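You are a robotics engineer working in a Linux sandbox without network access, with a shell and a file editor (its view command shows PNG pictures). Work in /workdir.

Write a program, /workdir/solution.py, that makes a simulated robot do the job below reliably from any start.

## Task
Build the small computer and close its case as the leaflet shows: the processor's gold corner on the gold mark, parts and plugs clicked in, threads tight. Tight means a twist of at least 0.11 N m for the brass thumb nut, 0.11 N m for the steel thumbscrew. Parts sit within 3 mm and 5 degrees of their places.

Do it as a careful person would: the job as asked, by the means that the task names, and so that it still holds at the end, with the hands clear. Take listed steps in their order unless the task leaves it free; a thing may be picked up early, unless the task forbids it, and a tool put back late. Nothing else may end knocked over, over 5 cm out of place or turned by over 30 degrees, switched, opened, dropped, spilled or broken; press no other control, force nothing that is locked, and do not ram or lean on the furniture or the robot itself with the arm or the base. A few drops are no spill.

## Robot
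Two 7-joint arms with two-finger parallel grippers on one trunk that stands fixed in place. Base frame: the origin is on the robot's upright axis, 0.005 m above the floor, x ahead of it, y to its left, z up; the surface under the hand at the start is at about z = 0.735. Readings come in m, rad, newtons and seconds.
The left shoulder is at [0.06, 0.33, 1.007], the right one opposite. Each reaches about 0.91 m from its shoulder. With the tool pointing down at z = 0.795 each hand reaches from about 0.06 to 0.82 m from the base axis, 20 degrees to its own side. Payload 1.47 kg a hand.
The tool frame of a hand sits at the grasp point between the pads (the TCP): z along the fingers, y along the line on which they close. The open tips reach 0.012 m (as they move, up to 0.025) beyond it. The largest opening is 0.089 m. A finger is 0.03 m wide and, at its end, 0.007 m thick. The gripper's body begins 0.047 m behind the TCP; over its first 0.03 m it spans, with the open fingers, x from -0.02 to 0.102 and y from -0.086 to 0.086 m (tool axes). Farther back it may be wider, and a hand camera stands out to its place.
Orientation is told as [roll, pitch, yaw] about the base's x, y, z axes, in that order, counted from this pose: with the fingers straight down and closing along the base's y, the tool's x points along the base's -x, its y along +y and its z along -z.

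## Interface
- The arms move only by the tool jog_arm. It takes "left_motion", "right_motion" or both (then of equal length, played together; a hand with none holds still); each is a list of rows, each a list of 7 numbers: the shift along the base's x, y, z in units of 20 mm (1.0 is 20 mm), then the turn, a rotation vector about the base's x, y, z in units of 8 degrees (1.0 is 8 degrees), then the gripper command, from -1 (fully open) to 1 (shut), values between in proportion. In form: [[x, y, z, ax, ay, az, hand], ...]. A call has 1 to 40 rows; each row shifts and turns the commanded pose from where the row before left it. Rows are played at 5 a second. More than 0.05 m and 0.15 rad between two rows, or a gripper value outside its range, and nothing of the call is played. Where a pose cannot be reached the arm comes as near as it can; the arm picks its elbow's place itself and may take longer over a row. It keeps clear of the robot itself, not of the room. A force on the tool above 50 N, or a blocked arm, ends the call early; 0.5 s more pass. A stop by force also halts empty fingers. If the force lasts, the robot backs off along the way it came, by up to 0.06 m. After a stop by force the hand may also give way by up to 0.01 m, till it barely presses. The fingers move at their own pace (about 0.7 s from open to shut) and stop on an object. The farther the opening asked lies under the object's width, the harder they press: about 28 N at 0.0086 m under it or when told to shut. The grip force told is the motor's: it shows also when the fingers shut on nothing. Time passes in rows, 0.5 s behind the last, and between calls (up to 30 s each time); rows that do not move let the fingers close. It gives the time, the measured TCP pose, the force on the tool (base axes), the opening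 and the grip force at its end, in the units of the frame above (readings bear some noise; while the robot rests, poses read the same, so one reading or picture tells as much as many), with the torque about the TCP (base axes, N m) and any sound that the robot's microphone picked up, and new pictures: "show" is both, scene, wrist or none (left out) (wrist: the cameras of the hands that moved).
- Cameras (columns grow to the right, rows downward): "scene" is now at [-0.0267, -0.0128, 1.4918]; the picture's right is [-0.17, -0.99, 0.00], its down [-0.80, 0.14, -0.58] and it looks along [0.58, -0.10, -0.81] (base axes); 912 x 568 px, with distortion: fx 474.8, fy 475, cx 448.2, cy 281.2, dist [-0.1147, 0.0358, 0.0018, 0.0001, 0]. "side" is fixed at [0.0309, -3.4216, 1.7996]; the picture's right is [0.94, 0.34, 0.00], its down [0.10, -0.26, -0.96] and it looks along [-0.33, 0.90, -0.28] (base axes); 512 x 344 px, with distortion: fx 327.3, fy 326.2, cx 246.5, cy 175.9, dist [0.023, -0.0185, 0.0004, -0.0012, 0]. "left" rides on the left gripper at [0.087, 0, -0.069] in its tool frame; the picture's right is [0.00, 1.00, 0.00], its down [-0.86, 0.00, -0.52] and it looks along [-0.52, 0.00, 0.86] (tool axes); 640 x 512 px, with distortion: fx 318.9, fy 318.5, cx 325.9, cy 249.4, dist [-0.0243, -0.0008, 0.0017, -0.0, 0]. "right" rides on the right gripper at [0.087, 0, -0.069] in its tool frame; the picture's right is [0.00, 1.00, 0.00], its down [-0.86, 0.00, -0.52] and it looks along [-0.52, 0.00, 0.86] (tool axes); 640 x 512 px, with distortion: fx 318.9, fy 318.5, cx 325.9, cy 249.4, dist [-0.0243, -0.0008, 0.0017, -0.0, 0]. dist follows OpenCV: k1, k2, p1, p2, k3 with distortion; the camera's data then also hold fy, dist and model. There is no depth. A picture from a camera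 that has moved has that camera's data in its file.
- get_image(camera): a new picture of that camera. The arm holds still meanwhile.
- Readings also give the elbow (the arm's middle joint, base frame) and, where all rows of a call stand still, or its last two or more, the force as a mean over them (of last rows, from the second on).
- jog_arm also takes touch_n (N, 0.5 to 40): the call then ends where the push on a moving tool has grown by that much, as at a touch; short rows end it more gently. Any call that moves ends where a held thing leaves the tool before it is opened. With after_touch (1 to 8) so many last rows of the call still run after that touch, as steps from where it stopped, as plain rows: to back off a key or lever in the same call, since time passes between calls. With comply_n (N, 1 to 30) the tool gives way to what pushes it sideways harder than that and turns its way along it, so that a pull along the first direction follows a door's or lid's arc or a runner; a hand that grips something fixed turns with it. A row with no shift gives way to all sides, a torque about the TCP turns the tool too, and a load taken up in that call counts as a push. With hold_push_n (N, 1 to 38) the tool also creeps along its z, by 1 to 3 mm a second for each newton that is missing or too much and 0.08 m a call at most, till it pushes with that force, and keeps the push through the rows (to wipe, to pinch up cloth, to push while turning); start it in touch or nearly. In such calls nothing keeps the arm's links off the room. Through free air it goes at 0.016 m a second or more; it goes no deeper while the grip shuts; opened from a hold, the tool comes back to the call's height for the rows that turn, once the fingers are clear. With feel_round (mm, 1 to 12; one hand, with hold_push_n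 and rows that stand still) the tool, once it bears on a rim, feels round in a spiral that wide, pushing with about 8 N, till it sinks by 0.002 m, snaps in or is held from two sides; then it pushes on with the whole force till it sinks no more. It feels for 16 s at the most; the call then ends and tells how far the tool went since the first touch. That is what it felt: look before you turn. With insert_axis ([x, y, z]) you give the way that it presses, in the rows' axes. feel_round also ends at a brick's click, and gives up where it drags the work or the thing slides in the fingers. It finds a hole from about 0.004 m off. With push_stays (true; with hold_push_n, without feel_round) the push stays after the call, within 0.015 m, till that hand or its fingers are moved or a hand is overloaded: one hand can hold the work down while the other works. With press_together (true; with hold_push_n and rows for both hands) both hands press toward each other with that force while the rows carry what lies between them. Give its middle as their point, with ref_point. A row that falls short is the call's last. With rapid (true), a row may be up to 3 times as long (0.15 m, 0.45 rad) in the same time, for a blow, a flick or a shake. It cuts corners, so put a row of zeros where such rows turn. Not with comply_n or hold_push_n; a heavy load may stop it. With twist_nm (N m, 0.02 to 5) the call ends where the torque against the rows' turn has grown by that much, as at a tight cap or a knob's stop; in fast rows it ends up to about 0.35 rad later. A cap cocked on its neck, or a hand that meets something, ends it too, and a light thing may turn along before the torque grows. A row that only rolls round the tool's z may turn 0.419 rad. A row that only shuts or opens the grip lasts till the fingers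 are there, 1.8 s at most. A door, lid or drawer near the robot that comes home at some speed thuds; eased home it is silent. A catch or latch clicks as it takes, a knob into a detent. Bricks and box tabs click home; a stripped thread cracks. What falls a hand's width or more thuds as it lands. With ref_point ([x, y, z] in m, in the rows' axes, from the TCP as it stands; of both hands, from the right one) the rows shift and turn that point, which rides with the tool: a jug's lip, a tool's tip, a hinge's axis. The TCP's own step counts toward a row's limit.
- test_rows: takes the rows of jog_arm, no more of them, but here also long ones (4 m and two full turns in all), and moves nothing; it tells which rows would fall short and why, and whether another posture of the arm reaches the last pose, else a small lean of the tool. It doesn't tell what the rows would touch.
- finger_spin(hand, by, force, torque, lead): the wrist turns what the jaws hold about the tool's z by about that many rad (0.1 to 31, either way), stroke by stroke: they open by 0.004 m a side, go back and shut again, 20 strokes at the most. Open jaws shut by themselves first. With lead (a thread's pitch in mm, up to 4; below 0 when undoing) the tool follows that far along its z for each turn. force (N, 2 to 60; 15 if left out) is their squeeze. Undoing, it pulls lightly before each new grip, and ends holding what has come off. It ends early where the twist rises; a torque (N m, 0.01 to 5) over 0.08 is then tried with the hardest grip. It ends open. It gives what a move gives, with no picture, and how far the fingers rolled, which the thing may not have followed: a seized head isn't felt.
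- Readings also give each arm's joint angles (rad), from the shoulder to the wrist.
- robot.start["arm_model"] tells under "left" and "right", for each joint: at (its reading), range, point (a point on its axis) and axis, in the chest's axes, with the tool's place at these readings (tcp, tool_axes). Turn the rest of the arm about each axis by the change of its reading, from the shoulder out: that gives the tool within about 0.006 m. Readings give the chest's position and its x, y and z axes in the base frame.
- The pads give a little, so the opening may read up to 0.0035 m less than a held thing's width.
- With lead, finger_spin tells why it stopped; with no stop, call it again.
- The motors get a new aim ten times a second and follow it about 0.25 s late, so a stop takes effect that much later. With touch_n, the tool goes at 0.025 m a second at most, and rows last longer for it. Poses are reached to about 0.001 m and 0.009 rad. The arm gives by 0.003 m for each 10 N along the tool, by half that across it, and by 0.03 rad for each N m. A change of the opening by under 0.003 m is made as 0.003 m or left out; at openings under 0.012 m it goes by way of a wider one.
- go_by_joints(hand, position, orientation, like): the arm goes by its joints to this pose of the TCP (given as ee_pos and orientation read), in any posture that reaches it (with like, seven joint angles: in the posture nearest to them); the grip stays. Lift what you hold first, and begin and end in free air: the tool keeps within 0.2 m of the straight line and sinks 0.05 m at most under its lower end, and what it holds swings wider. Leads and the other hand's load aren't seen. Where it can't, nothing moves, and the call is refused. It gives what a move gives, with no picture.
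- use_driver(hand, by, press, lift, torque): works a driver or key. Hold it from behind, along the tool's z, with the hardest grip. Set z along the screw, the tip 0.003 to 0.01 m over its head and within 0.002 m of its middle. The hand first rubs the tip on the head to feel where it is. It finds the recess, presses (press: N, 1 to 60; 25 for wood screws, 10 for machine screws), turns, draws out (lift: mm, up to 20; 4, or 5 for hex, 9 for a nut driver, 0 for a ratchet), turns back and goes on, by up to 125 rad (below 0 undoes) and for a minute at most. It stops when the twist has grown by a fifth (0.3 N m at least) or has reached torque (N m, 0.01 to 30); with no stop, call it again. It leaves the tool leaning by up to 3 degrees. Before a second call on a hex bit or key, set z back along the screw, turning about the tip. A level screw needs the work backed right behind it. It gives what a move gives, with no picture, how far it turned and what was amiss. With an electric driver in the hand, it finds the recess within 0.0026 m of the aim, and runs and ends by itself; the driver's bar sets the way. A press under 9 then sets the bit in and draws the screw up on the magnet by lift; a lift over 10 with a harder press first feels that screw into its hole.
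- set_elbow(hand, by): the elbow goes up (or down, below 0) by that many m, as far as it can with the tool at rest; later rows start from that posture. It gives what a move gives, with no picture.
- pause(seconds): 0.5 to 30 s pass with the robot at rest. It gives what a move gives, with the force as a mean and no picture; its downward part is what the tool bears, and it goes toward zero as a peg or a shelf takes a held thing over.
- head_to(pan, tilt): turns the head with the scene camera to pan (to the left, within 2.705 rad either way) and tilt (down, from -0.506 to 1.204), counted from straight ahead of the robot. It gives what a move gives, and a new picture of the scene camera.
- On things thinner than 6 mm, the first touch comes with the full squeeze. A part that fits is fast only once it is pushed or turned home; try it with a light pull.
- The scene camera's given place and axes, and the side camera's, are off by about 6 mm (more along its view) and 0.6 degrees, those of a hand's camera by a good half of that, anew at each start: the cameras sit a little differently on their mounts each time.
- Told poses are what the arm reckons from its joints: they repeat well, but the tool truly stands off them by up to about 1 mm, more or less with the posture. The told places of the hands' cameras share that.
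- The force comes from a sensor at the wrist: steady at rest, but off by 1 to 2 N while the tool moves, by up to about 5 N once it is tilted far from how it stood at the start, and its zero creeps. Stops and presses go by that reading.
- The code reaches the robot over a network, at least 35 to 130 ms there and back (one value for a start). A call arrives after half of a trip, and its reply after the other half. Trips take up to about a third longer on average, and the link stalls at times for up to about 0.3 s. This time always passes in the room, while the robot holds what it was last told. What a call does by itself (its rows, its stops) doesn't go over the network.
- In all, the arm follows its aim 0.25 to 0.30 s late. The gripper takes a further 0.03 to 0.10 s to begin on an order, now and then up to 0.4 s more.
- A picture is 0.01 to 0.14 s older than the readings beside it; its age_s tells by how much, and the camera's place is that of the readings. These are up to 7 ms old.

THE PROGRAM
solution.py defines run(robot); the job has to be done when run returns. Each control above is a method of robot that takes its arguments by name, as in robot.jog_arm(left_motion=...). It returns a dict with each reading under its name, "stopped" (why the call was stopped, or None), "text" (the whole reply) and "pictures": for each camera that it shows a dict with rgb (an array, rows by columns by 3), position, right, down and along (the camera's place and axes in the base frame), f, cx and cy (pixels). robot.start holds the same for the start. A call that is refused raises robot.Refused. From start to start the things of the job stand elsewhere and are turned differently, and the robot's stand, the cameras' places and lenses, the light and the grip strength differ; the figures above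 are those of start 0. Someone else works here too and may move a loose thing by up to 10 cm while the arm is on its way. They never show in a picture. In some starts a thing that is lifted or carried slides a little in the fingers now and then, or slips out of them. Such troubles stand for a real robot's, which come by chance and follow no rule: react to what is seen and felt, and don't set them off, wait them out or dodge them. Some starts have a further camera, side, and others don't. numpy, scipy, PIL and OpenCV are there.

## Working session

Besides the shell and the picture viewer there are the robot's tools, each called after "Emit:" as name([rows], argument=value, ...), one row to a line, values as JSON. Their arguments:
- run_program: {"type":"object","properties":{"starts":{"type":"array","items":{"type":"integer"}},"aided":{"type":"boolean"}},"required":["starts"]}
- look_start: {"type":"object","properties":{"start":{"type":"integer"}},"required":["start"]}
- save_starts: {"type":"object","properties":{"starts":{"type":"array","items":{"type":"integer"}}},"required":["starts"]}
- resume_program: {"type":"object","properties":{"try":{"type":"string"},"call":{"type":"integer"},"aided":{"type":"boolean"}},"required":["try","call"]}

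Start 0 reads:
time: 0.0
left_ee_pos: [0.3548, 0.1662, 1.0901]
left_orientation: [0.0, 0.0, 0.002]
left_force: [0.0, 0.0, 0.0]
left_moment: [0.0, 0.0, 0.0]
left_width: 0.0888
left_grasp_force: 0.0
left_joint angles: [1.134, -0.545, -0.457, 2.131, -0.23, 1.511, -2.391]
left_elbow: [0.034, 0.441, 1.2819]
right_ee_pos: [0.4287, -0.1741, 1.02]
right_orientation: [0.0, 0.0, 0.0]
right_force: [0.0, 0.0, 0.0]
right_moment: [0.0, 0.0, 0.0]
right_width: 0.0888
right_grasp_force: 0.0
right_joint angles: [1.155, -0.34, -0.66, 2.154, -0.216, 1.267, -2.553]
right_elbow: [0.0659, -0.397, 1.297]
chest position: [-0.0, -0.0002, 1.0069]
chest axes: [[1.0, 0.0003, 0.0], [-0.0003, 1.0, 0.0], [0.0, 0.0, 1.0]]
head pan, tilt: [-0.169, 0.946]
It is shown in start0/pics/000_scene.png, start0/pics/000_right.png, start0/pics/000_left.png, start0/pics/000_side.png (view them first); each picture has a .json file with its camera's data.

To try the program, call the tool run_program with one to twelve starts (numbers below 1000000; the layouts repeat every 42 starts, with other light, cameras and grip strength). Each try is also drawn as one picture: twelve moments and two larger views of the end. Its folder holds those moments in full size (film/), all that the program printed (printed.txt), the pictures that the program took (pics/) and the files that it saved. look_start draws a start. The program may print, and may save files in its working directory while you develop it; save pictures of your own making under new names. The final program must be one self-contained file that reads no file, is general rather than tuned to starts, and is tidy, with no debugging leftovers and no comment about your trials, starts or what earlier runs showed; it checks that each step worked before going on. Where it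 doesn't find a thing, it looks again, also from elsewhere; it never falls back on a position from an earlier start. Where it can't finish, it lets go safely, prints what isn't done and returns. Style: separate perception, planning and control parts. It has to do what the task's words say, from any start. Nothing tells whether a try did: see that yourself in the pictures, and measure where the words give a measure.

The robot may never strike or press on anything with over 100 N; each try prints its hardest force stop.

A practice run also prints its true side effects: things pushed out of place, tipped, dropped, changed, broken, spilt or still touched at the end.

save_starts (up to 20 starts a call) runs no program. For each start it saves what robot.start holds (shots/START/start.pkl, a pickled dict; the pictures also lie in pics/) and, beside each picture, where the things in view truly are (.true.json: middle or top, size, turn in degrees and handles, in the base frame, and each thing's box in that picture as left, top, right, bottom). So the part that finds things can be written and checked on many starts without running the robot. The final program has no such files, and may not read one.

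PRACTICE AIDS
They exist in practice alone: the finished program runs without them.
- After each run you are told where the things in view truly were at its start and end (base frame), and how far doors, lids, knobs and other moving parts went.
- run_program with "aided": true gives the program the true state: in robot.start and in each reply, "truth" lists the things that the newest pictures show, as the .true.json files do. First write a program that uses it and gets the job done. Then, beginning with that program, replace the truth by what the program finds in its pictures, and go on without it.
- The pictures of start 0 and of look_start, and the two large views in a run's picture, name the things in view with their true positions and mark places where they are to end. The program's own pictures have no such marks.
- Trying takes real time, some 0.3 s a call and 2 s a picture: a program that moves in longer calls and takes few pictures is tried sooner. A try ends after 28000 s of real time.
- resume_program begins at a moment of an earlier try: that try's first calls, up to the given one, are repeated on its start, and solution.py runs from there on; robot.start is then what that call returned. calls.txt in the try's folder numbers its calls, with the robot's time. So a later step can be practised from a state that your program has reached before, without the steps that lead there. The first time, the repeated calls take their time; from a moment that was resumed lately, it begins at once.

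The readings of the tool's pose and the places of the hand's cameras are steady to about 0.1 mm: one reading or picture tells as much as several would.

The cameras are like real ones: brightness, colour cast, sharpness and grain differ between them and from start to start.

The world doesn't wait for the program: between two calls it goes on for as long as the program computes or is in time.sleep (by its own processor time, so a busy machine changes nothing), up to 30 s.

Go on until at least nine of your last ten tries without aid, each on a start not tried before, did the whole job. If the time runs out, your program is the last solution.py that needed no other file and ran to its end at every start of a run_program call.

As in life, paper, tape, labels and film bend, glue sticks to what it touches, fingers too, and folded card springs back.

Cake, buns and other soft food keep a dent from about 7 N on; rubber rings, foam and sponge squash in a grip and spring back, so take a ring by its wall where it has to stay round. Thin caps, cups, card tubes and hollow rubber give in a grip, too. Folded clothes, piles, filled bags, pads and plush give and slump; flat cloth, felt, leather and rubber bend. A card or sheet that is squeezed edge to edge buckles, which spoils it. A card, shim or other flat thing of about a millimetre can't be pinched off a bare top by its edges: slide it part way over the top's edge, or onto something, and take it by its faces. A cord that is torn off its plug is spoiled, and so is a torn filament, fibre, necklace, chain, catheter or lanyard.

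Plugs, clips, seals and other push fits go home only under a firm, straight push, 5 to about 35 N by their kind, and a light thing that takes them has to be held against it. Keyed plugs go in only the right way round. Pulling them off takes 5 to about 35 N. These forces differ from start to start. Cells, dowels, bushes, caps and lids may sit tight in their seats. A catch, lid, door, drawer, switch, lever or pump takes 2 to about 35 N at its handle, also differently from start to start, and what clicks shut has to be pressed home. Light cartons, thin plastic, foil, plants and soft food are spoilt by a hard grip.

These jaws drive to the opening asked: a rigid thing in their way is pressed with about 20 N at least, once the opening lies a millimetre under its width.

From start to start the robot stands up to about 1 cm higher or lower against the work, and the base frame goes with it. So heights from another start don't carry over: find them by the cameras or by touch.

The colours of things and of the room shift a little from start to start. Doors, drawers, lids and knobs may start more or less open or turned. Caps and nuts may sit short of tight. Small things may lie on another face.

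```bash
cd /workdir; ls -laR . | head -60; cat start0/pics/*.json; nproc; free -g; python3 -V
```

```text
.:
total 16
drwxr-xr-x  4 agent agent 4096 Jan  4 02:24 .
drwxr-xr-x 22 root  root  4096 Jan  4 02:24 ..
drwxr-xr-x  2 agent agent 4096 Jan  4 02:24 pics
drwxr-xr-x  3 agent agent 4096 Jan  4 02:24 start0

./pics:
total 8
drwxr-xr-x 2 agent agent 4096 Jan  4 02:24 .
drwxr-xr-x 4 agent agent 4096 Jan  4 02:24 ..

./start0:
total 12
drwxr-xr-x 3 agent agent 4096 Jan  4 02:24 .
drwxr-xr-x 4 agent agent 4096 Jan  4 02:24 ..
drwxr-xr-x 2 agent agent 4096 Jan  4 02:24 pics

./start0/pics:
total 1948
drwxr-xr-x 2 agent agent   4096 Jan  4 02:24 .
drwxr-xr-x 3 agent agent   4096 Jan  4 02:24 ..
-rw-r--r-- 1 agent agent    274 Jan  1  1970 000_left.json
-rw-r--r-- 1 agent agent 511259 Jan  1  1970 000_left.png
-rw-r--r-- 1 agent agent    275 Jan  1  1970 000_right.json
-rw-r--r-- 1 agent agent 512284 Jan  1  1970 000_right.png
-rw-r--r-- 1 agent agent    279 Jan  1  1970 000_scene.json
-rw-r--r-- 1 agent agent 659503 Jan  1  1970 000_scene.png
-rw-r--r-- 1 agent agent    273 Jan  1  1970 000_side.json
-rw-r--r-- 1 agent agent 278101 Jan  1  1970 000_side.png
{"position": [0.2675, 0.1646, 1.1593], "right": [-0.0002, 1.0, -0.0012], "down": [0.8561, 0.0008, 0.5169], "along": [0.5169, -0.0009, -0.8561], "f": 318.9, "cx": 325.9, "cy": 249.4, "fy": 318.5, "dist": [-0.0243, -0.0008, 0.0017, -0.0, 0], "model": "radial", "age_s": 0.028}{"position": [0.3428, -0.1744, 1.0878], "right": [-0.0003, 1.0, -0.0007], "down": [0.8559, 0.0006, 0.5172], "along": [0.5172, -0.0005, -0.8559], "f": 318.9, "cx": 325.9, "cy": 249.4, "fy": 318.5, "dist": [-0.0243, -0.0008, 0.0017, -0.0, 0], "model": "radial", "age_s": 0.037}{"position": [-0.0267, -0.0128, 1.4918], "right": [-0.1675, -0.9859, 0.0], "down":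 [-0.7998, 0.1359, -0.5847], "along": [0.5764, -0.0979, -0.8113], "f": 474.8, "cx": 448.2, "cy": 281.2, "fy": 475.0, "dist": [-0.1147, 0.0358, 0.0018, 0.0001, 0], "model": "radial", "age_s": 0.037}{"position": [0.0309, -3.4216, 1.7996], "right": [0.939, 0.344, 0.0], "down": [0.0952, -0.2597, -0.961], "along": [-0.3306, 0.9023, -0.2766], "f": 327.3, "cx": 246.5, "cy": 175.9, "fy": 326.2, "dist": [0.023, -0.0185, 0.0004, -0.0012, 0], "model": "radial", "age_s": 0.067}2
               total        used        free      shared  buff/cache   available
Mem:               3           0           3           0           0           3
Swap:              0           0           0
Python 3.13.15
```

View /workdir/start0/pics/000_scene.png

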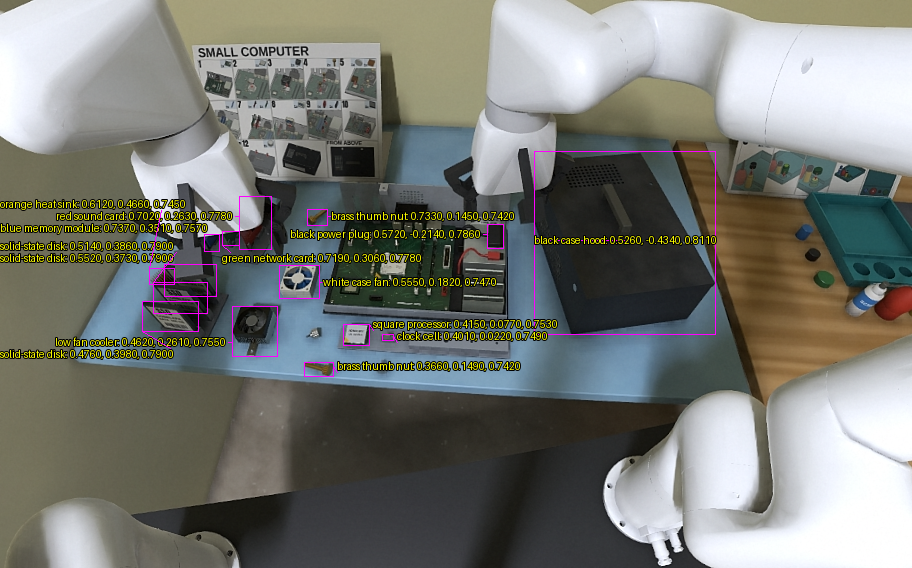

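View /workdir/start0/pics/000_right.png

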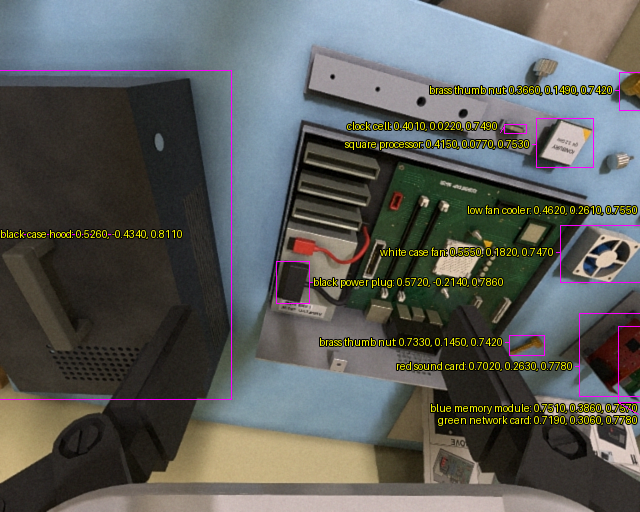

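View /workdir/start0/pics/000_left.png

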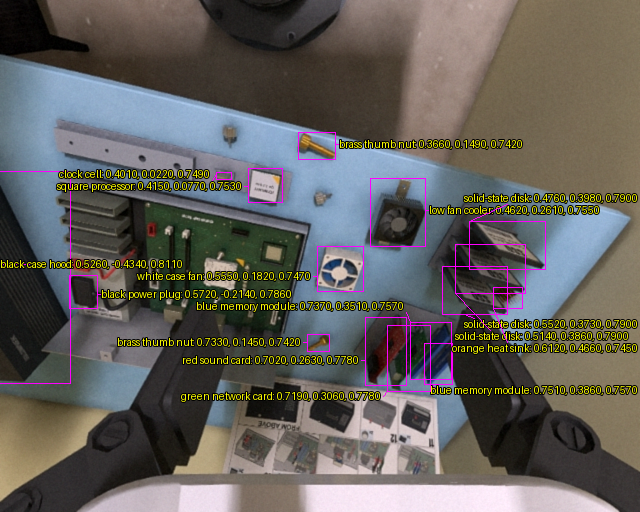

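View /workdir/start0/pics/000_side.png

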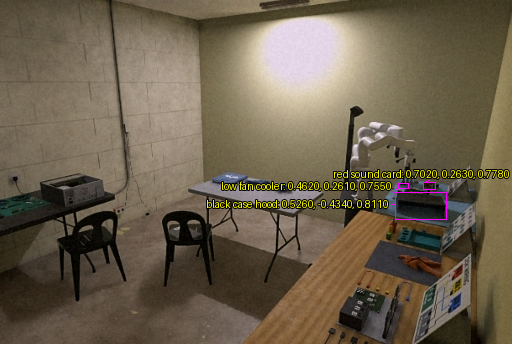

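Emit:
save_starts(starts=[0,1,2,3,4,5,6,7,8,9,10,11])

```text
shots/0: start.pkl, pics/000_scene.true.json, pics/000_right.true.json, pics/000_left.true.json, pics/000_side.true.json
shots/1: start.pkl, pics/000_scene.true.json, pics/000_right.true.json, pics/000_left.true.json, pics/000_side.true.json
shots/2: start.pkl, pics/000_scene.true.json, pics/000_right.true.json, pics/000_left.true.json, pics/000_side.true.json
shots/3: start.pkl, pics/000_scene.true.json, pics/000_right.true.json, pics/000_left.true.json, pics/000_side.true.json
shots/4: start.pkl, pics/000_scene.true.json, pics/000_right.true.json, pics/000_left.true.json, pics/000_side.true.json
shots/5: start.pkl, pics/000_scene.true.json, pics/000_right.true.json, pics/000_left.true.json, pics/000_side.true.json
shots/6: start.pkl, pics/000_scene.true.json, pics/000_right.true.json, pics/000_left.true.json, pics/000_side.true.json
shots/7: start.pkl, pics/000_scene.true.json, pics/000_right.true.json, pics/000_left.true.json, pics/000_side.true.json
shots/8: start.pkl, pics/000_scene.true.json, pics/000_right.true.json, pics/000_left.true.json, pics/000_side.true.json
shots/9: start.pkl, pics/000_scene.true.json, pics/000_right.true.json, pics/000_left.true.json, pics/000_side.true.json
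shots/10: start.pkl, pics/000_scene.true.json, pics/000_right.true.json, pics/000_left.true.json, pics/000_side.true.json
shots/11: start.pkl, pics/000_scene.true.json, pics/000_right.true.json, pics/000_left.true.json, pics/000_side.true.json
```

```bash
cd /workdir; ls shots/0/pics; cat shots/0/pics/000_scene.true.json; echo; python3 -c "
import pickle
d=pickle.load(open('shots/0/start.pkl','rb'))
for k,v in d.items():
    if k=='pictures':
        for c,p in v.items(): print(c,{a:(b if a!='rgb' else b.shape) for a,b in p.items()})
    else: print(k,v)
"; pip list 2>/dev/null; which gcc g++ cc
```

```text
000_left.json
000_left.png
000_left.true.json
000_right.json
000_right.png
000_right.true.json
000_scene.json
000_scene.png
000_scene.true.json
000_side.json
000_side.png
000_side.true.json
{"time_s": 0.0, "things": [{"name": "black case hood", "centre": [0.526, -0.434, 0.811], "size": [0.346, 0.236, 0.152], "yaw": 178.0, "tilt": 0, "foot_top_z": [0.735, 0.887], "box": [534, 151, 715, 334]}, {"name": "square processor", "centre": [0.415, 0.077, 0.753], "size": [0.04, 0.04, 0.005], "yaw": -104.0, "tilt": 0, "foot_top_z": [0.751, 0.756], "box": [343, 324, 369, 345]}, {"name": "low fan cooler", "centre": [0.462, 0.261, 0.755], "size": [0.058, 0.106, 0.04], "yaw": -102.0, "tilt": 0, "foot_top_z": [0.735, 0.775], "box": [232, 306, 277, 356]}, {"name": "blue memory module", "centre": [0.751, 0.386, 0.757], "size": [0.007, 0.133, 0.034], "yaw": -113.0, "tilt": 2, "foot_top_z": [0.74, 0.774]}, {"name": "blue memory module", "centre": [0.737, 0.351, 0.757], "size": [0.007, 0.133, 0.034], "yaw": -113.0, "tilt": 2, "foot_top_z": [0.74, 0.774], "box": [204, 234, 219, 251]}, {"name": "green network card", "centre": [0.719, 0.306, 0.778], "size": [0.018, 0.103, 0.076], "yaw": -113.0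, "tilt": 1, "foot_top_z": [0.739, 0.816], "box": [222, 231, 239, 245]}, {"name": "red sound card", "centre": [0.702, 0.263, 0.778], "size": [0.018, 0.103, 0.076], "yaw": -113.0, "tilt": 1, "foot_top_z": [0.739, 0.816], "box": [239, 196, 271, 249]}, {"name": "solid-state disk", "centre": [0.552, 0.373, 0.79], "size": [0.07, 0.007, 0.1], "yaw": -108.0, "tilt": 0, "foot_top_z": [0.74, 0.84], "box": [164, 264, 216, 296]}, {"name": "solid-state disk", "centre": [0.514, 0.386, 0.79], "size": [0.07, 0.007, 0.1], "yaw": -108.0, "tilt": 0, "foot_top_z": [0.74, 0.84], "box": [153, 282, 207, 313]}, {"name": "solid-state disk", "centre": [0.476, 0.398, 0.79], "size": [0.07, 0.007, 0.1], "yaw": -108.0, "tilt": 0, "foot_top_z": [0.74, 0.84], "box": [142, 301, 198, 331]}, {"name": "clock cell", "centre": [0.401, 0.022, 0.749], "size": [0.02, 0.003, 0.02], "yaw": -104.0, "tilt": 0, "foot_top_z": [0.739, 0.758], "box": [382, 334, 393, 340]}, {"name": "brass thumb nut", "centre": [0.733, 0.145, 0.742], "size": [0.018, 0.018, 0.049], "yaw": -134.0, "tilt": 83, "foot_top_z": [0.73, 0.753], "box": [307, 209, 327, 225]}, {"name": "brass thumb nut", "centre": [0.366, 0.149, 0.742], "size": [0.018, 0.018, 0.049], "yaw": -28.0, "tilt": 83, "foot_top_z": [0.73, 0.753], "box": [304, 362, 333, 376]}, {"name": "orange heat sink", "centre": [0.612, 0.466, 0.745], "size": [0.032, 0.032, 0.02], "yaw": -45.0, "tilt": 0, "foot_top_z": [0.735, 0.755], "box": [149, 268, 174, 284]}, {"name": "white case fan", "centre": [0.555, 0.182, 0.747], "size": [0.06, 0.025, 0.06], "yaw": 76.0, "tilt": 90, "foot_top_z": [0.735, 0.76], "box": [279, 265, 319, 298]}, {"name": "black power plug", "centre": [0.572, -0.214, 0.786], "size": [0.011, 0.052, 0.03], "yaw": 76.0, "tilt": 90, "foot_top_z": [0.781, 0.792], "box": [487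, 224, 503, 248]}]}
stopped None
text time: 0.0
left_ee_pos: [0.3548, 0.1662, 1.0901]
left_orientation: [0.0, 0.0, 0.002]
left_force: [0.0, 0.0, 0.0]
left_moment: [0.0, 0.0, 0.0]
left_width: 0.0888
left_grasp_force: 0.0
left_joint angles: [1.134, -0.545, -0.457, 2.131, -0.23, 1.511, -2.391]
left_elbow: [0.034, 0.441, 1.2819]
right_ee_pos: [0.4287, -0.1741, 1.02]
right_orientation: [0.0, 0.0, 0.0]
right_force: [0.0, 0.0, 0.0]
right_moment: [0.0, 0.0, 0.0]
right_width: 0.0888
right_grasp_force: 0.0
right_joint angles: [1.155, -0.34, -0.66, 2.154, -0.216, 1.267, -2.553]
right_elbow: [0.0659, -0.397, 1.297]
chest position: [-0.0, -0.0002, 1.0069]
chest axes: [[1.0, 0.0003, 0.0], [-0.0003, 1.0, 0.0], [0.0, 0.0, 1.0]]
head pan, tilt: [-0.169, 0.946]
time 0.0
left_ee_pos [0.3548, 0.1662, 1.0901]
left_orientation [0.0, 0.0, 0.002]
left_force [0.0, 0.0, 0.0]
left_moment [0.0, 0.0, 0.0]
left_width 0.0888
left_grasp_force 0.0
left_joint angles [1.134, -0.545, -0.457, 2.131, -0.23, 1.511, -2.391]
left_elbow [0.034, 0.441, 1.2819]
right_ee_pos [0.4287, -0.1741, 1.02]
right_orientation [0.0, 0.0, 0.0]
right_force [0.0, 0.0, 0.0]
right_moment [0.0, 0.0, 0.0]
right_width 0.0888
right_grasp_force 0.0
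right_joint angles [1.155, -0.34, -0.66, 2.154, -0.216, 1.267, -2.553]
right_elbow [0.0659, -0.397, 1.297]
chest position [-0.0, -0.0002, 1.0069]
chest axes [[1.0, 0.0003, 0.0], [-0.0003, 1.0, 0.0], [0.0, 0.0, 1.0]]
head pan, tilt [-0.169, 0.946]
scene {'position': array([-0.0267, -0.0128,  1.4918]), 'right': array([-0.1675, -0.9859,  0.    ]), 'down': array([-0.7998,  0.1359, -0.5847]), 'along': array([ 0.5764, -0.0979, -0.8113]), 'f': 474.8, 'cx': 448.2, 'cy': 281.2, 'fy': 475.0, 'dist': array([-1.147e-01,  3.580e-02,  1.800e-03,  1.000e-04,  0.000e+00]), 'model': 'radial', 'age_s': 0.037, 'rgb': (568, 912, 3)}
right {'position': array([ 0.3428, -0.1744,  1.0878]), 'right': array([-3.e-04,  1.e+00, -7.e-04]), 'down': array([8.559e-01, 6.000e-04, 5.172e-01]), 'along': array([ 5.172e-01, -5.000e-04, -8.559e-01]), 'f': 318.9, 'cx': 325.9, 'cy': 249.4, 'fy': 318.5, 'dist': array([-0.0243, -0.0008,  0.0017, -0.    ,  0.    ]), 'model': 'radial', 'age_s': 0.037, 'rgb': (512, 640, 3)}
left {'position': array([0.2675, 0.1646, 1.1593]), 'right': array([-2.0e-04,  1.0e+00, -1.2e-03]), 'down': array([8.561e-01, 8.000e-04, 5.169e-01]), 'along': array([ 0.5169, -0.0009, -0.8561]), 'f': 318.9, 'cx': 325.9, 'cy': 249.4, 'fy': 318.5, 'dist': array([-0.0243, -0.0008,  0.0017, -0.    ,  0.    ]), 'model': 'radial', 'age_s': 0.028, 'rgb': (512, 640, 3)}
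side {'position': array([ 0.0309, -3.4216,  1.7996]), 'right': array([0.939, 0.344, 0.   ]), 'down': array([ 0.0952, -0.2597, -0.961 ]), 'along': array([-0.3306,  0.9023, -0.2766]), 'f': 327.3, 'cx': 246.5, 'cy': 175.9, 'fy': 326.2, 'dist': array([ 0.023 , -0.0185,  0.0004, -0.0012,  0.    ]), 'model': 'radial', 'age_s': 0.067, 'rgb': (344, 512, 3)}
arm_model {'left': {'at': [1.13464, -0.54524, -0.45763, 2.13035, -0.23091, 1.51146, -2.39075], 'range': [[-3.05433, 3.05433], [-2.02458, 2.05949], [-3.05433, 3.05433], [-0.05236, 3.15905], [-3.05433, 3.05433], [-1.65806, 3.10669], [-3.05433, 3.05433]], 'point': [[0.06, 0.33, 0.0], [0.06, 0.33, 0.0], [-0.0042, 0.4677, 0.2505], [0.0338, 0.4411, 0.2749], [0.2994, 0.2179, 0.3298], [0.2994, 0.2179, 0.3298], [0.3549, 0.1661, 0.2328]], 'axis': [[0.0, 0.0, -1.0], [0.9064, 0.4224, 0.0], [0.2191, -0.4701, -0.855], [0.6535, 0.7214, -0.2292], [-0.7303, 0.6805, 0.0596], [0.6817, 0.7316, -0.0008], [0.0007, 0.0004, 1.0]], 'slides': [False, False, False, False, False, False, False], 'tcp': [0.3548, 0.166, 0.083], 'tool_axes': [[-1.0, -0.0007, 0.0007], [-0.0007, 1.0, -0.0004], [-0.0007, -0.0004, -1.0]]}, 'right': {'at': [1.15558, -0.33964, -0.66026, 2.15356, -0.2159, 1.26763, -2.55307], 'range': [[-3.05433, 3.05433], [-2.02458, 2.05949], [-3.05433, 3.05433], [-0.05236, 3.15905], [-3.05433, 3.05433], [-1.65806, 3.10669], [-3.05433, 3.05433]], 'point': [[0.06, -0.33, 0.0], [0.06, -0.33, 0.0], [0.0206, -0.4193, 0.2763], [0.0659, -0.3965, 0.2901], [0.3657, -0.2162, 0.2599], [0.3657, -0.2162, 0.2599], [0.4288, -0.174, 0.1628]], 'axis': [[0.0, 0.0, 1.0], [-0.915, 0.4034, 0.0], [-0.1344, -0.3049, 0.9429], [-0.4894, 0.8478, 0.2044], [0.7934, 0.5301, -0.2991], [-0.5555, 0.8315, 0.0], [-0.0005, -0.0004, -1.0]], 'slides': [False, False, False, False, False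, False, False], 'tcp': [0.4287, -0.1741, 0.013], 'tool_axes': [[-1.0, -0.0004, 0.0005], [-0.0004, 1.0, -0.0004], [-0.0005, -0.0004, -1.0]]}}which: no gcc in (/usr/local/sbin:/usr/local/bin:/usr/sbin:/usr/bin:/sbin:/bin)
which: no g++ in (/usr/local/sbin:/usr/local/bin:/usr/sbin:/usr/bin:/sbin:/bin)
which: no cc in (/usr/local/sbin:/usr/local/bin:/usr/sbin:/usr/bin:/sbin:/bin)
```

View /tmp/m0.png

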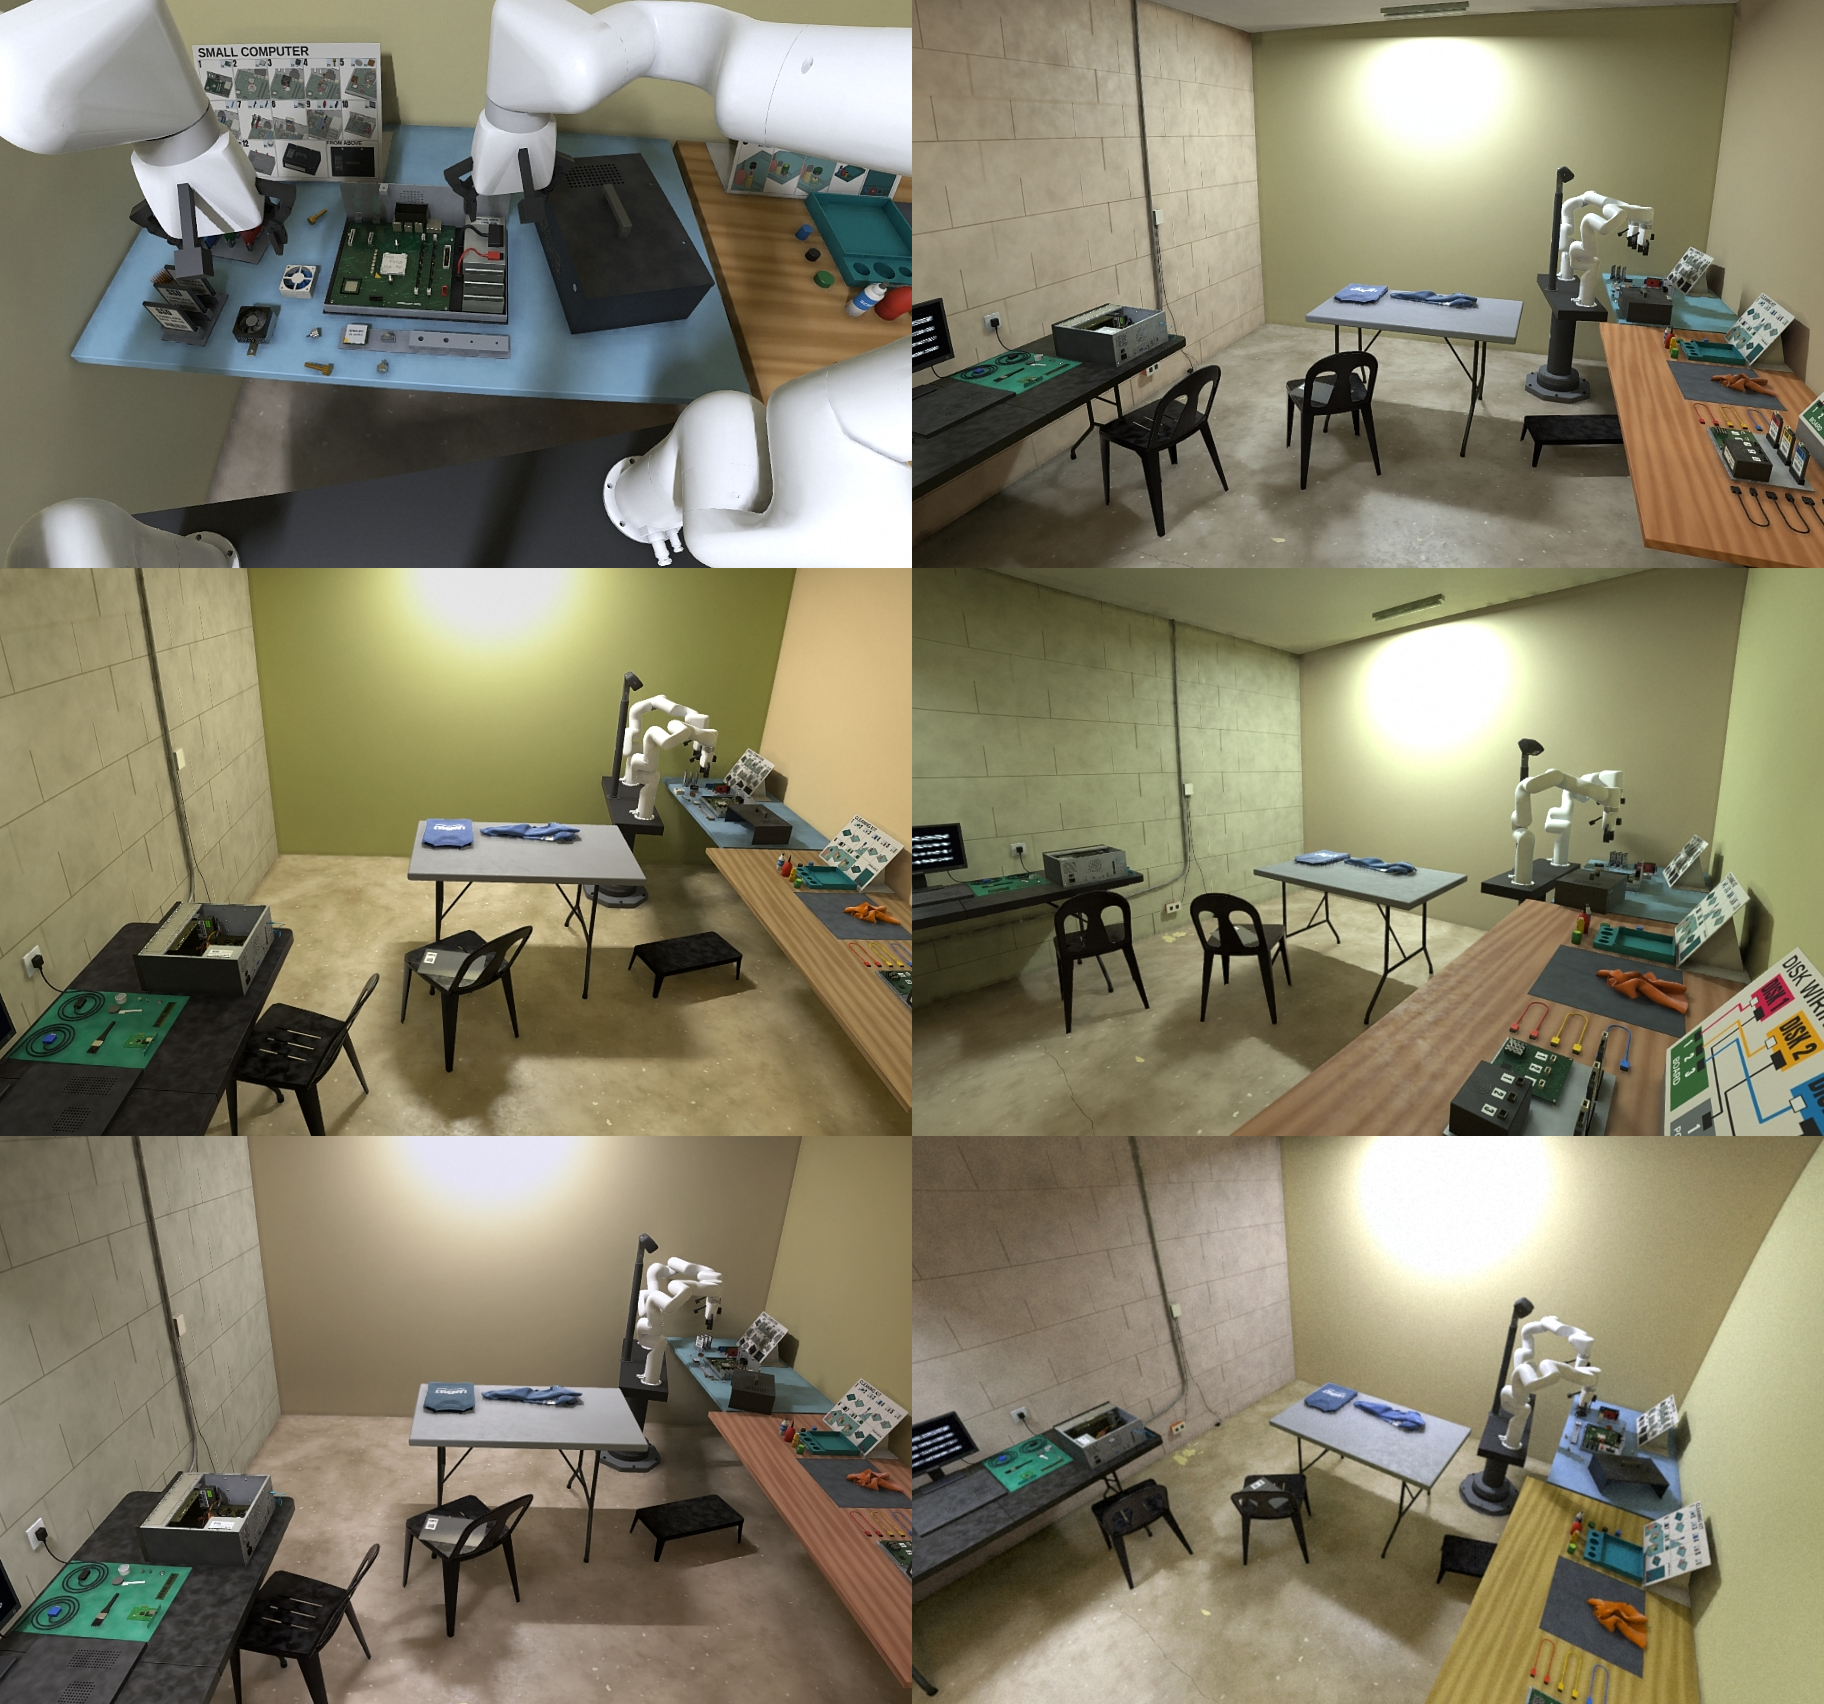

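View /tmp/m1.png

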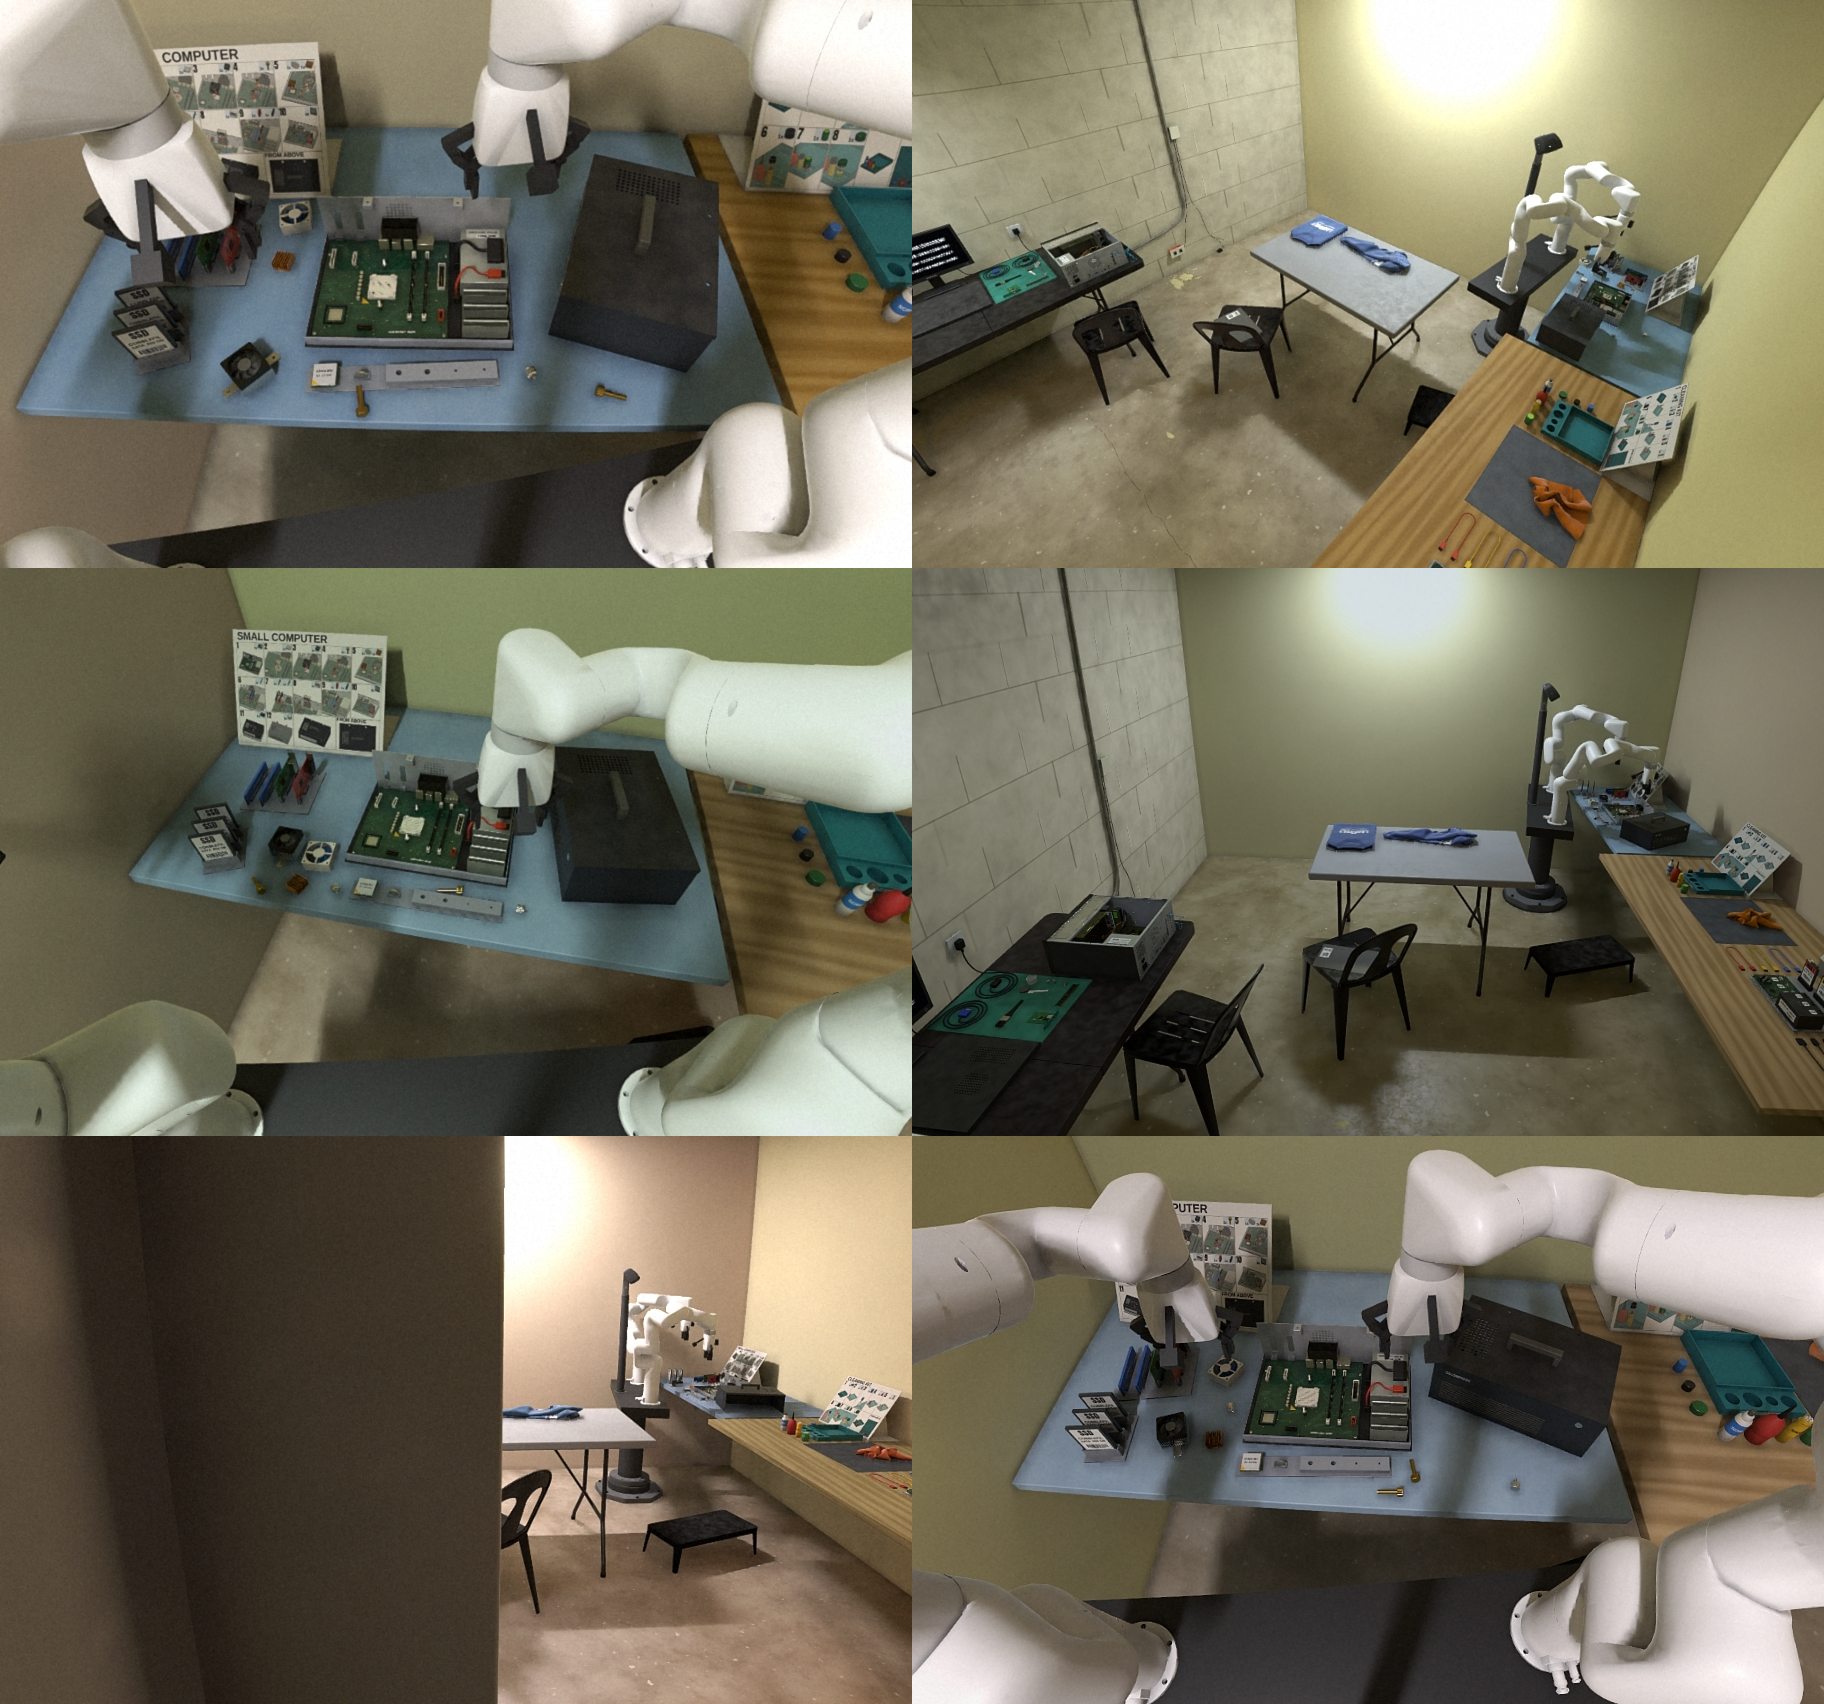

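```bash
cd /workdir; python3 -c "
import pickle,numpy as np
np.set_printoptions(precision=3,suppress=True)
for i in range(12):
  d=pickle.load(open(f'shots/{i}/start.pkl','rb'))
  print(i,d['left_ee_pos'],d['left_orientation'],d['right_ee_pos'],d['right_orientation'],d.get('head pan, tilt'),d['chest position'])
  for c,p in d['pictures'].items(): print('   ',c,p['position'],p['rgb'].shape,p['f'],p.get('fy'),p['cx'],p['cy'],p.get('dist'),p.get('model'))
"
```

```text
0 [0.3548, 0.1662, 1.0901] [0.0, 0.0, 0.002] [0.4287, -0.1741, 1.02] [0.0, 0.0, 0.0] [-0.169, 0.946] [-0.0, -0.0002, 1.0069]
    scene [-0.027 -0.013  1.492] (568, 912, 3) 474.8 475.0 448.2 281.2 [-0.115  0.036  0.002  0.     0.   ] radial
    right [ 0.343 -0.174  1.088] (512, 640, 3) 318.9 318.5 325.9 249.4 [-0.024 -0.001  0.002 -0.     0.   ] radial
    left [0.268 0.165 1.159] (512, 640, 3) 318.9 318.5 325.9 249.4 [-0.024 -0.001  0.002 -0.     0.   ] radial
    side [ 0.031 -3.422  1.8  ] (344, 512, 3) 327.3 326.2 246.5 175.9 [ 0.023 -0.018  0.    -0.001  0.   ] radial
1 [0.4462, 0.1243, 1.0425] [0.0, -0.002, 0.002] [0.4052, -0.2221, 1.0717] [0.002, 0.002, 0.002] None [-0.0001, -0.0001, 1.0071]
    scene [-0.78  -3.726  1.747] (568, 912, 3) 542.0 542.3 448.2 281.2 [-0.115  0.036  0.002  0.     0.   ] radial
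    right [ 0.319 -0.223  1.139] (512, 640, 3) 318.9 318.5 325.9 249.4 [-0.024 -0.001  0.002 -0.     0.   ] radial
    left [0.359 0.123 1.111] (512, 640, 3) 318.9 318.5 325.9 249.4 [-0.024 -0.001  0.002 -0.     0.   ] radial
    side [-0.951 -2.686  2.275] (344, 512, 3) 239.6 238.7 246.5 175.9 [ 0.023 -0.018  0.    -0.001  0.   ] radial
2 [0.4457, 0.1234, 1.0343] [0.0, 0.0, -0.002] [0.4201, -0.1949, 1.0136] [0.0, 0.0, -0.002] None [0.0, 0.0001, 1.007]
    scene [-0.677 -3.946  2.156] (568, 912, 3) 598.4 598.8 448.2 281.2 [-0.115  0.036  0.002  0.     0.   ] radial
    right [ 0.334 -0.195  1.081] (512, 640, 3) 318.9 318.5 325.9 249.4 [-0.024 -0.001  0.002 -0.     0.   ] radial
    left [0.359 0.122 1.104] (512, 640, 3) 318.9 318.5 325.9 249.4 [-0.024 -0.001  0.002 -0.     0.   ] radial
    side [ 0.967 -2.27   2.284] (344, 512, 3) 247.4 246.5 246.5 175.9 [ 0.023 -0.018  0.    -0.001  0.   ] radial
3 [0.3897, 0.2509, 1.1088] [-0.006, 0.002, 0.0] [0.4466, -0.1214, 1.0181] [0.0, 0.0, -0.002] None [0.0001, 0.0, 1.007]
    scene [ 0.944 -2.578  1.356] (568, 912, 3) 407.7 408.0 448.2 281.2 [-0.115  0.036  0.002  0.     0.   ] radial
    right [ 0.36  -0.122  1.086] (512, 640, 3) 318.9 318.5 325.9 249.4 [-0.024 -0.001  0.002 -0.     0.   ] radial
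    left [0.302 0.25  1.178] (512, 640, 3) 318.9 318.5 325.9 249.4 [-0.024 -0.001  0.002 -0.     0.   ] radial
    side [-0.39  -3.264  2.346] (344, 512, 3) 292.9 291.8 246.5 175.9 [ 0.023 -0.018  0.    -0.001  0.   ] radial
4 [0.4054, 0.2218, 1.0569] [0.0, 0.002, -0.002] [0.3635, -0.1454, 1.0907] [0.0, 0.0, 0.0] None [0.0001, 0.0001, 1.0071]
    scene [-0.19  -3.948  2.226] (568, 912, 3) 599.2 599.5 448.2 281.2 [-0.115  0.036  0.002  0.     0.   ] radial
    right [ 0.277 -0.146  1.159] (512, 640, 3) 318.9 318.5 325.9 249.4 [-0.024 -0.001  0.002 -0.     0.   ] radial
    left [0.318 0.221 1.126] (512, 640, 3) 318.9 318.5 325.9 249.4 [-0.024 -0.001  0.002 -0.     0.   ] radial
    side [ 1.249 -2.399  1.928] (344, 512, 3) 253.0 252.1 246.5 175.9 [ 0.023 -0.018  0.    -0.001  0.   ] radial
5 [0.3702, 0.1269, 1.0941] [0.0, 0.002, -0.002] [0.41, -0.2148, 1.0286] [-0.002, 0.0, -0.002] None [-0.0, -0.0, 1.0071]
    scene [ 0.01  -2.618  2.234] (568, 912, 3) 399.5 399.7 448.2 281.2 [-0.115  0.036  0.002  0.     0.   ] radial
    right [ 0.324 -0.215  1.096] (512, 640, 3) 318.9 318.5 325.9 249.4 [-0.024 -0.001  0.002 -0.     0.   ] radial
    left [0.283 0.126 1.163] (512, 640, 3) 318.9 318.5 325.9 249.4 [-0.024 -0.001  0.002 -0.     0.   ] radial
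    side [-1.252 -3.251  1.918] (344, 512, 3) 285.6 284.6 246.5 175.9 [ 0.023 -0.018  0.    -0.001  0.   ] radial
6 [0.348, 0.18, 1.1009] [-0.002, 0.0, 0.002] [0.4315, -0.1673, 1.0592] [0.0, 0.0, -0.002] [-0.185, 0.932] [-0.0001, -0.0, 1.0069]
    scene [-0.026 -0.014  1.493] (568, 912, 3) 518.1 518.4 448.2 281.2 [-0.115  0.036  0.002  0.     0.   ] radial
    right [ 0.345 -0.168  1.127] (512, 640, 3) 318.9 318.5 325.9 249.4 [-0.024 -0.001  0.002 -0.     0.   ] radial
    left [0.261 0.178 1.17 ] (512, 640, 3) 318.9 318.5 325.9 249.4 [-0.024 -0.001  0.002 -0.     0.   ] radial
    side [-0.057 -3.107  1.563] (344, 512, 3) 284.0 282.9 246.5 175.9 [ 0.023 -0.018  0.    -0.001  0.   ] radial
7 [0.4167, 0.2016, 1.0702] [0.0, 0.0, 0.0] [0.4498, -0.111, 1.0036] [0.0, 0.0, -0.002] None [0.0001, 0.0, 1.0069]
    scene [ 0.896 -2.324  2.252] (568, 912, 3) 414.7 414.9 448.2 281.2 [-0.115  0.036  0.002  0.     0.   ] radial
    right [ 0.364 -0.111  1.072] (512, 640, 3) 318.9 318.5 325.9 249.4 [-0.024 -0.001  0.002 -0.     0.   ] radial
    left [0.33  0.2   1.139] (512, 640, 3) 318.9 318.5 325.9 249.4 [-0.024 -0.001  0.002 -0.     0.   ] radial
    side [-0.535 -3.035  2.252] (344, 512, 3) 245.2 244.3 246.5 175.9 [ 0.023 -0.018  0.    -0.001  0.   ] radial
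8 [0.3339, 0.6226, 1.0778] [0.0, 0.0, 0.0] [0.4472, -0.1206, 0.9932] [0.002, -0.004, 0.0] [-0.049, 0.887] [0.0, 0.0001, 1.0071]
    scene [-0.022 -0.004  1.497] (568, 912, 3) 444.0 444.3 448.2 281.2 [-0.115  0.036  0.002  0.     0.   ] radial
    right [ 0.361 -0.121  1.061] (512, 640, 3) 318.9 318.5 325.9 249.4 [-0.024 -0.001  0.002 -0.     0.   ] radial
    left [0.246 0.621 1.147] (512, 640, 3) 318.9 318.5 325.9 249.4 [-0.024 -0.001  0.002 -0.     0.   ] radial
    side [ 0.242 -2.156  2.305] (344, 512, 3) 248.4 247.5 246.5 175.9 [ 0.023 -0.018  0.    -0.001  0.   ] radial
9 [0.4417, 0.1384, 1.0642] [0.0, 0.0, 0.0] [0.5909, -0.2374, 0.9882] [0.0, 0.0, 0.0] None [-0.0002, 0.0, 1.007]
    scene [-0.24  -3.985  2.141] (568, 912, 3) 568.5 568.8 448.2 281.2 [-0.115  0.036  0.002  0.     0.   ] radial
    right [ 0.505 -0.238  1.056] (512, 640, 3) 318.9 318.5 325.9 249.4 [-0.024 -0.001  0.002 -0.     0.   ] radial
    left [0.354 0.137 1.133] (512, 640, 3) 318.9 318.5 325.9 249.4 [-0.024 -0.001  0.002 -0.     0.   ] radial
    side [-1.351 -3.709  1.48 ] (344, 512, 3) 362.7 361.4 246.5 175.9 [ 0.023 -0.018  0.    -0.001  0.   ] radial
10 [0.3426, 0.1902, 1.1056] [0.002, 0.002, 0.002] [0.4271, -0.1801, 1.0266] [-0.002, 0.0, -0.001] None [-0.0001, -0.0, 1.007]
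    scene [-0.49  -4.181  1.615] (568, 912, 3) 597.7 598.1 448.2 281.2 [-0.115  0.036  0.002  0.     0.   ] radial
    right [ 0.341 -0.18   1.094] (512, 640, 3) 318.9 318.5 325.9 249.4 [-0.024 -0.001  0.002 -0.     0.   ] radial
    left [0.256 0.189 1.175] (512, 640, 3) 318.9 318.5 325.9 249.4 [-0.024 -0.001  0.002 -0.     0.   ] radial
    side [ 1.183 -1.968  2.353] (344, 512, 3) 242.0 241.1 246.5 175.9 [ 0.023 -0.018  0.    -0.001  0.   ] radial
11 [0.4828, 0.2096, 0.9941] [0.002, -0.002, -0.001] [0.4413, -0.14, 1.0193] [0.0, 0.0, 0.0] [-0.082, 0.944] [-0.0001, -0.0001, 1.0069]
    scene [-0.026 -0.006  1.492] (568, 912, 3) 436.6 436.9 448.2 281.2 [-0.115  0.036  0.002  0.     0.   ] radial
    right [ 0.355 -0.14   1.087] (512, 640, 3) 318.9 318.5 325.9 249.4 [-0.024 -0.001  0.002 -0.     0.   ] radial
    left [0.395 0.208 1.063] (512, 640, 3) 318.9 318.5 325.9 249.4 [-0.024 -0.001  0.002 -0.     0.   ] radial
    side [ 0.205 -2.336  2.268] (344, 512, 3) 254.7 253.8 246.5 175.9 [ 0.023 -0.018  0.    -0.001  0.   ] radial
```

Emit:
look_start(start=8)

```text
time: 0.0
left_ee_pos: [0.3339, 0.6226, 1.0778]
left_orientation: [0.0, 0.0, 0.0]
left_force: [0.0, 0.0, 0.0]
left_moment: [0.0, 0.0, 0.0]
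left_width: 0.0888
left_grasp_force: 0.0
left_joint angles: [-0.548, -0.272, -0.232, 1.998, -0.063, 1.41, 2.381]
left_elbow: [0.028, 0.3251, 1.303]
right_ee_pos: [0.4472, -0.1206, 0.9932]
right_orientation: [0.002, -0.004, 0.0]
right_force: [0.0, 0.0, 0.0]
right_moment: [0.0, 0.0, 0.0]
right_width: 0.0888
right_grasp_force: 0.0
right_joint angles: [0.641, -0.117, -0.138, 2.093, -0.017, 1.161, -2.632]
right_elbow: [0.0779, -0.325, 1.3039]
chest position: [0.0, 0.0001, 1.0071]
chest axes: [[1.0, -0.0005, 0.0], [0.0005, 1.0, 0.0], [0.0, 0.0, 1.0]]
head pan, tilt: [-0.049, 0.887]
pictures: runs/002_start8/pics/000_scene.png, runs/002_start8/pics/000_right.png, runs/002_start8/pics/000_left.png, runs/002_start8/pics/000_side.png
```

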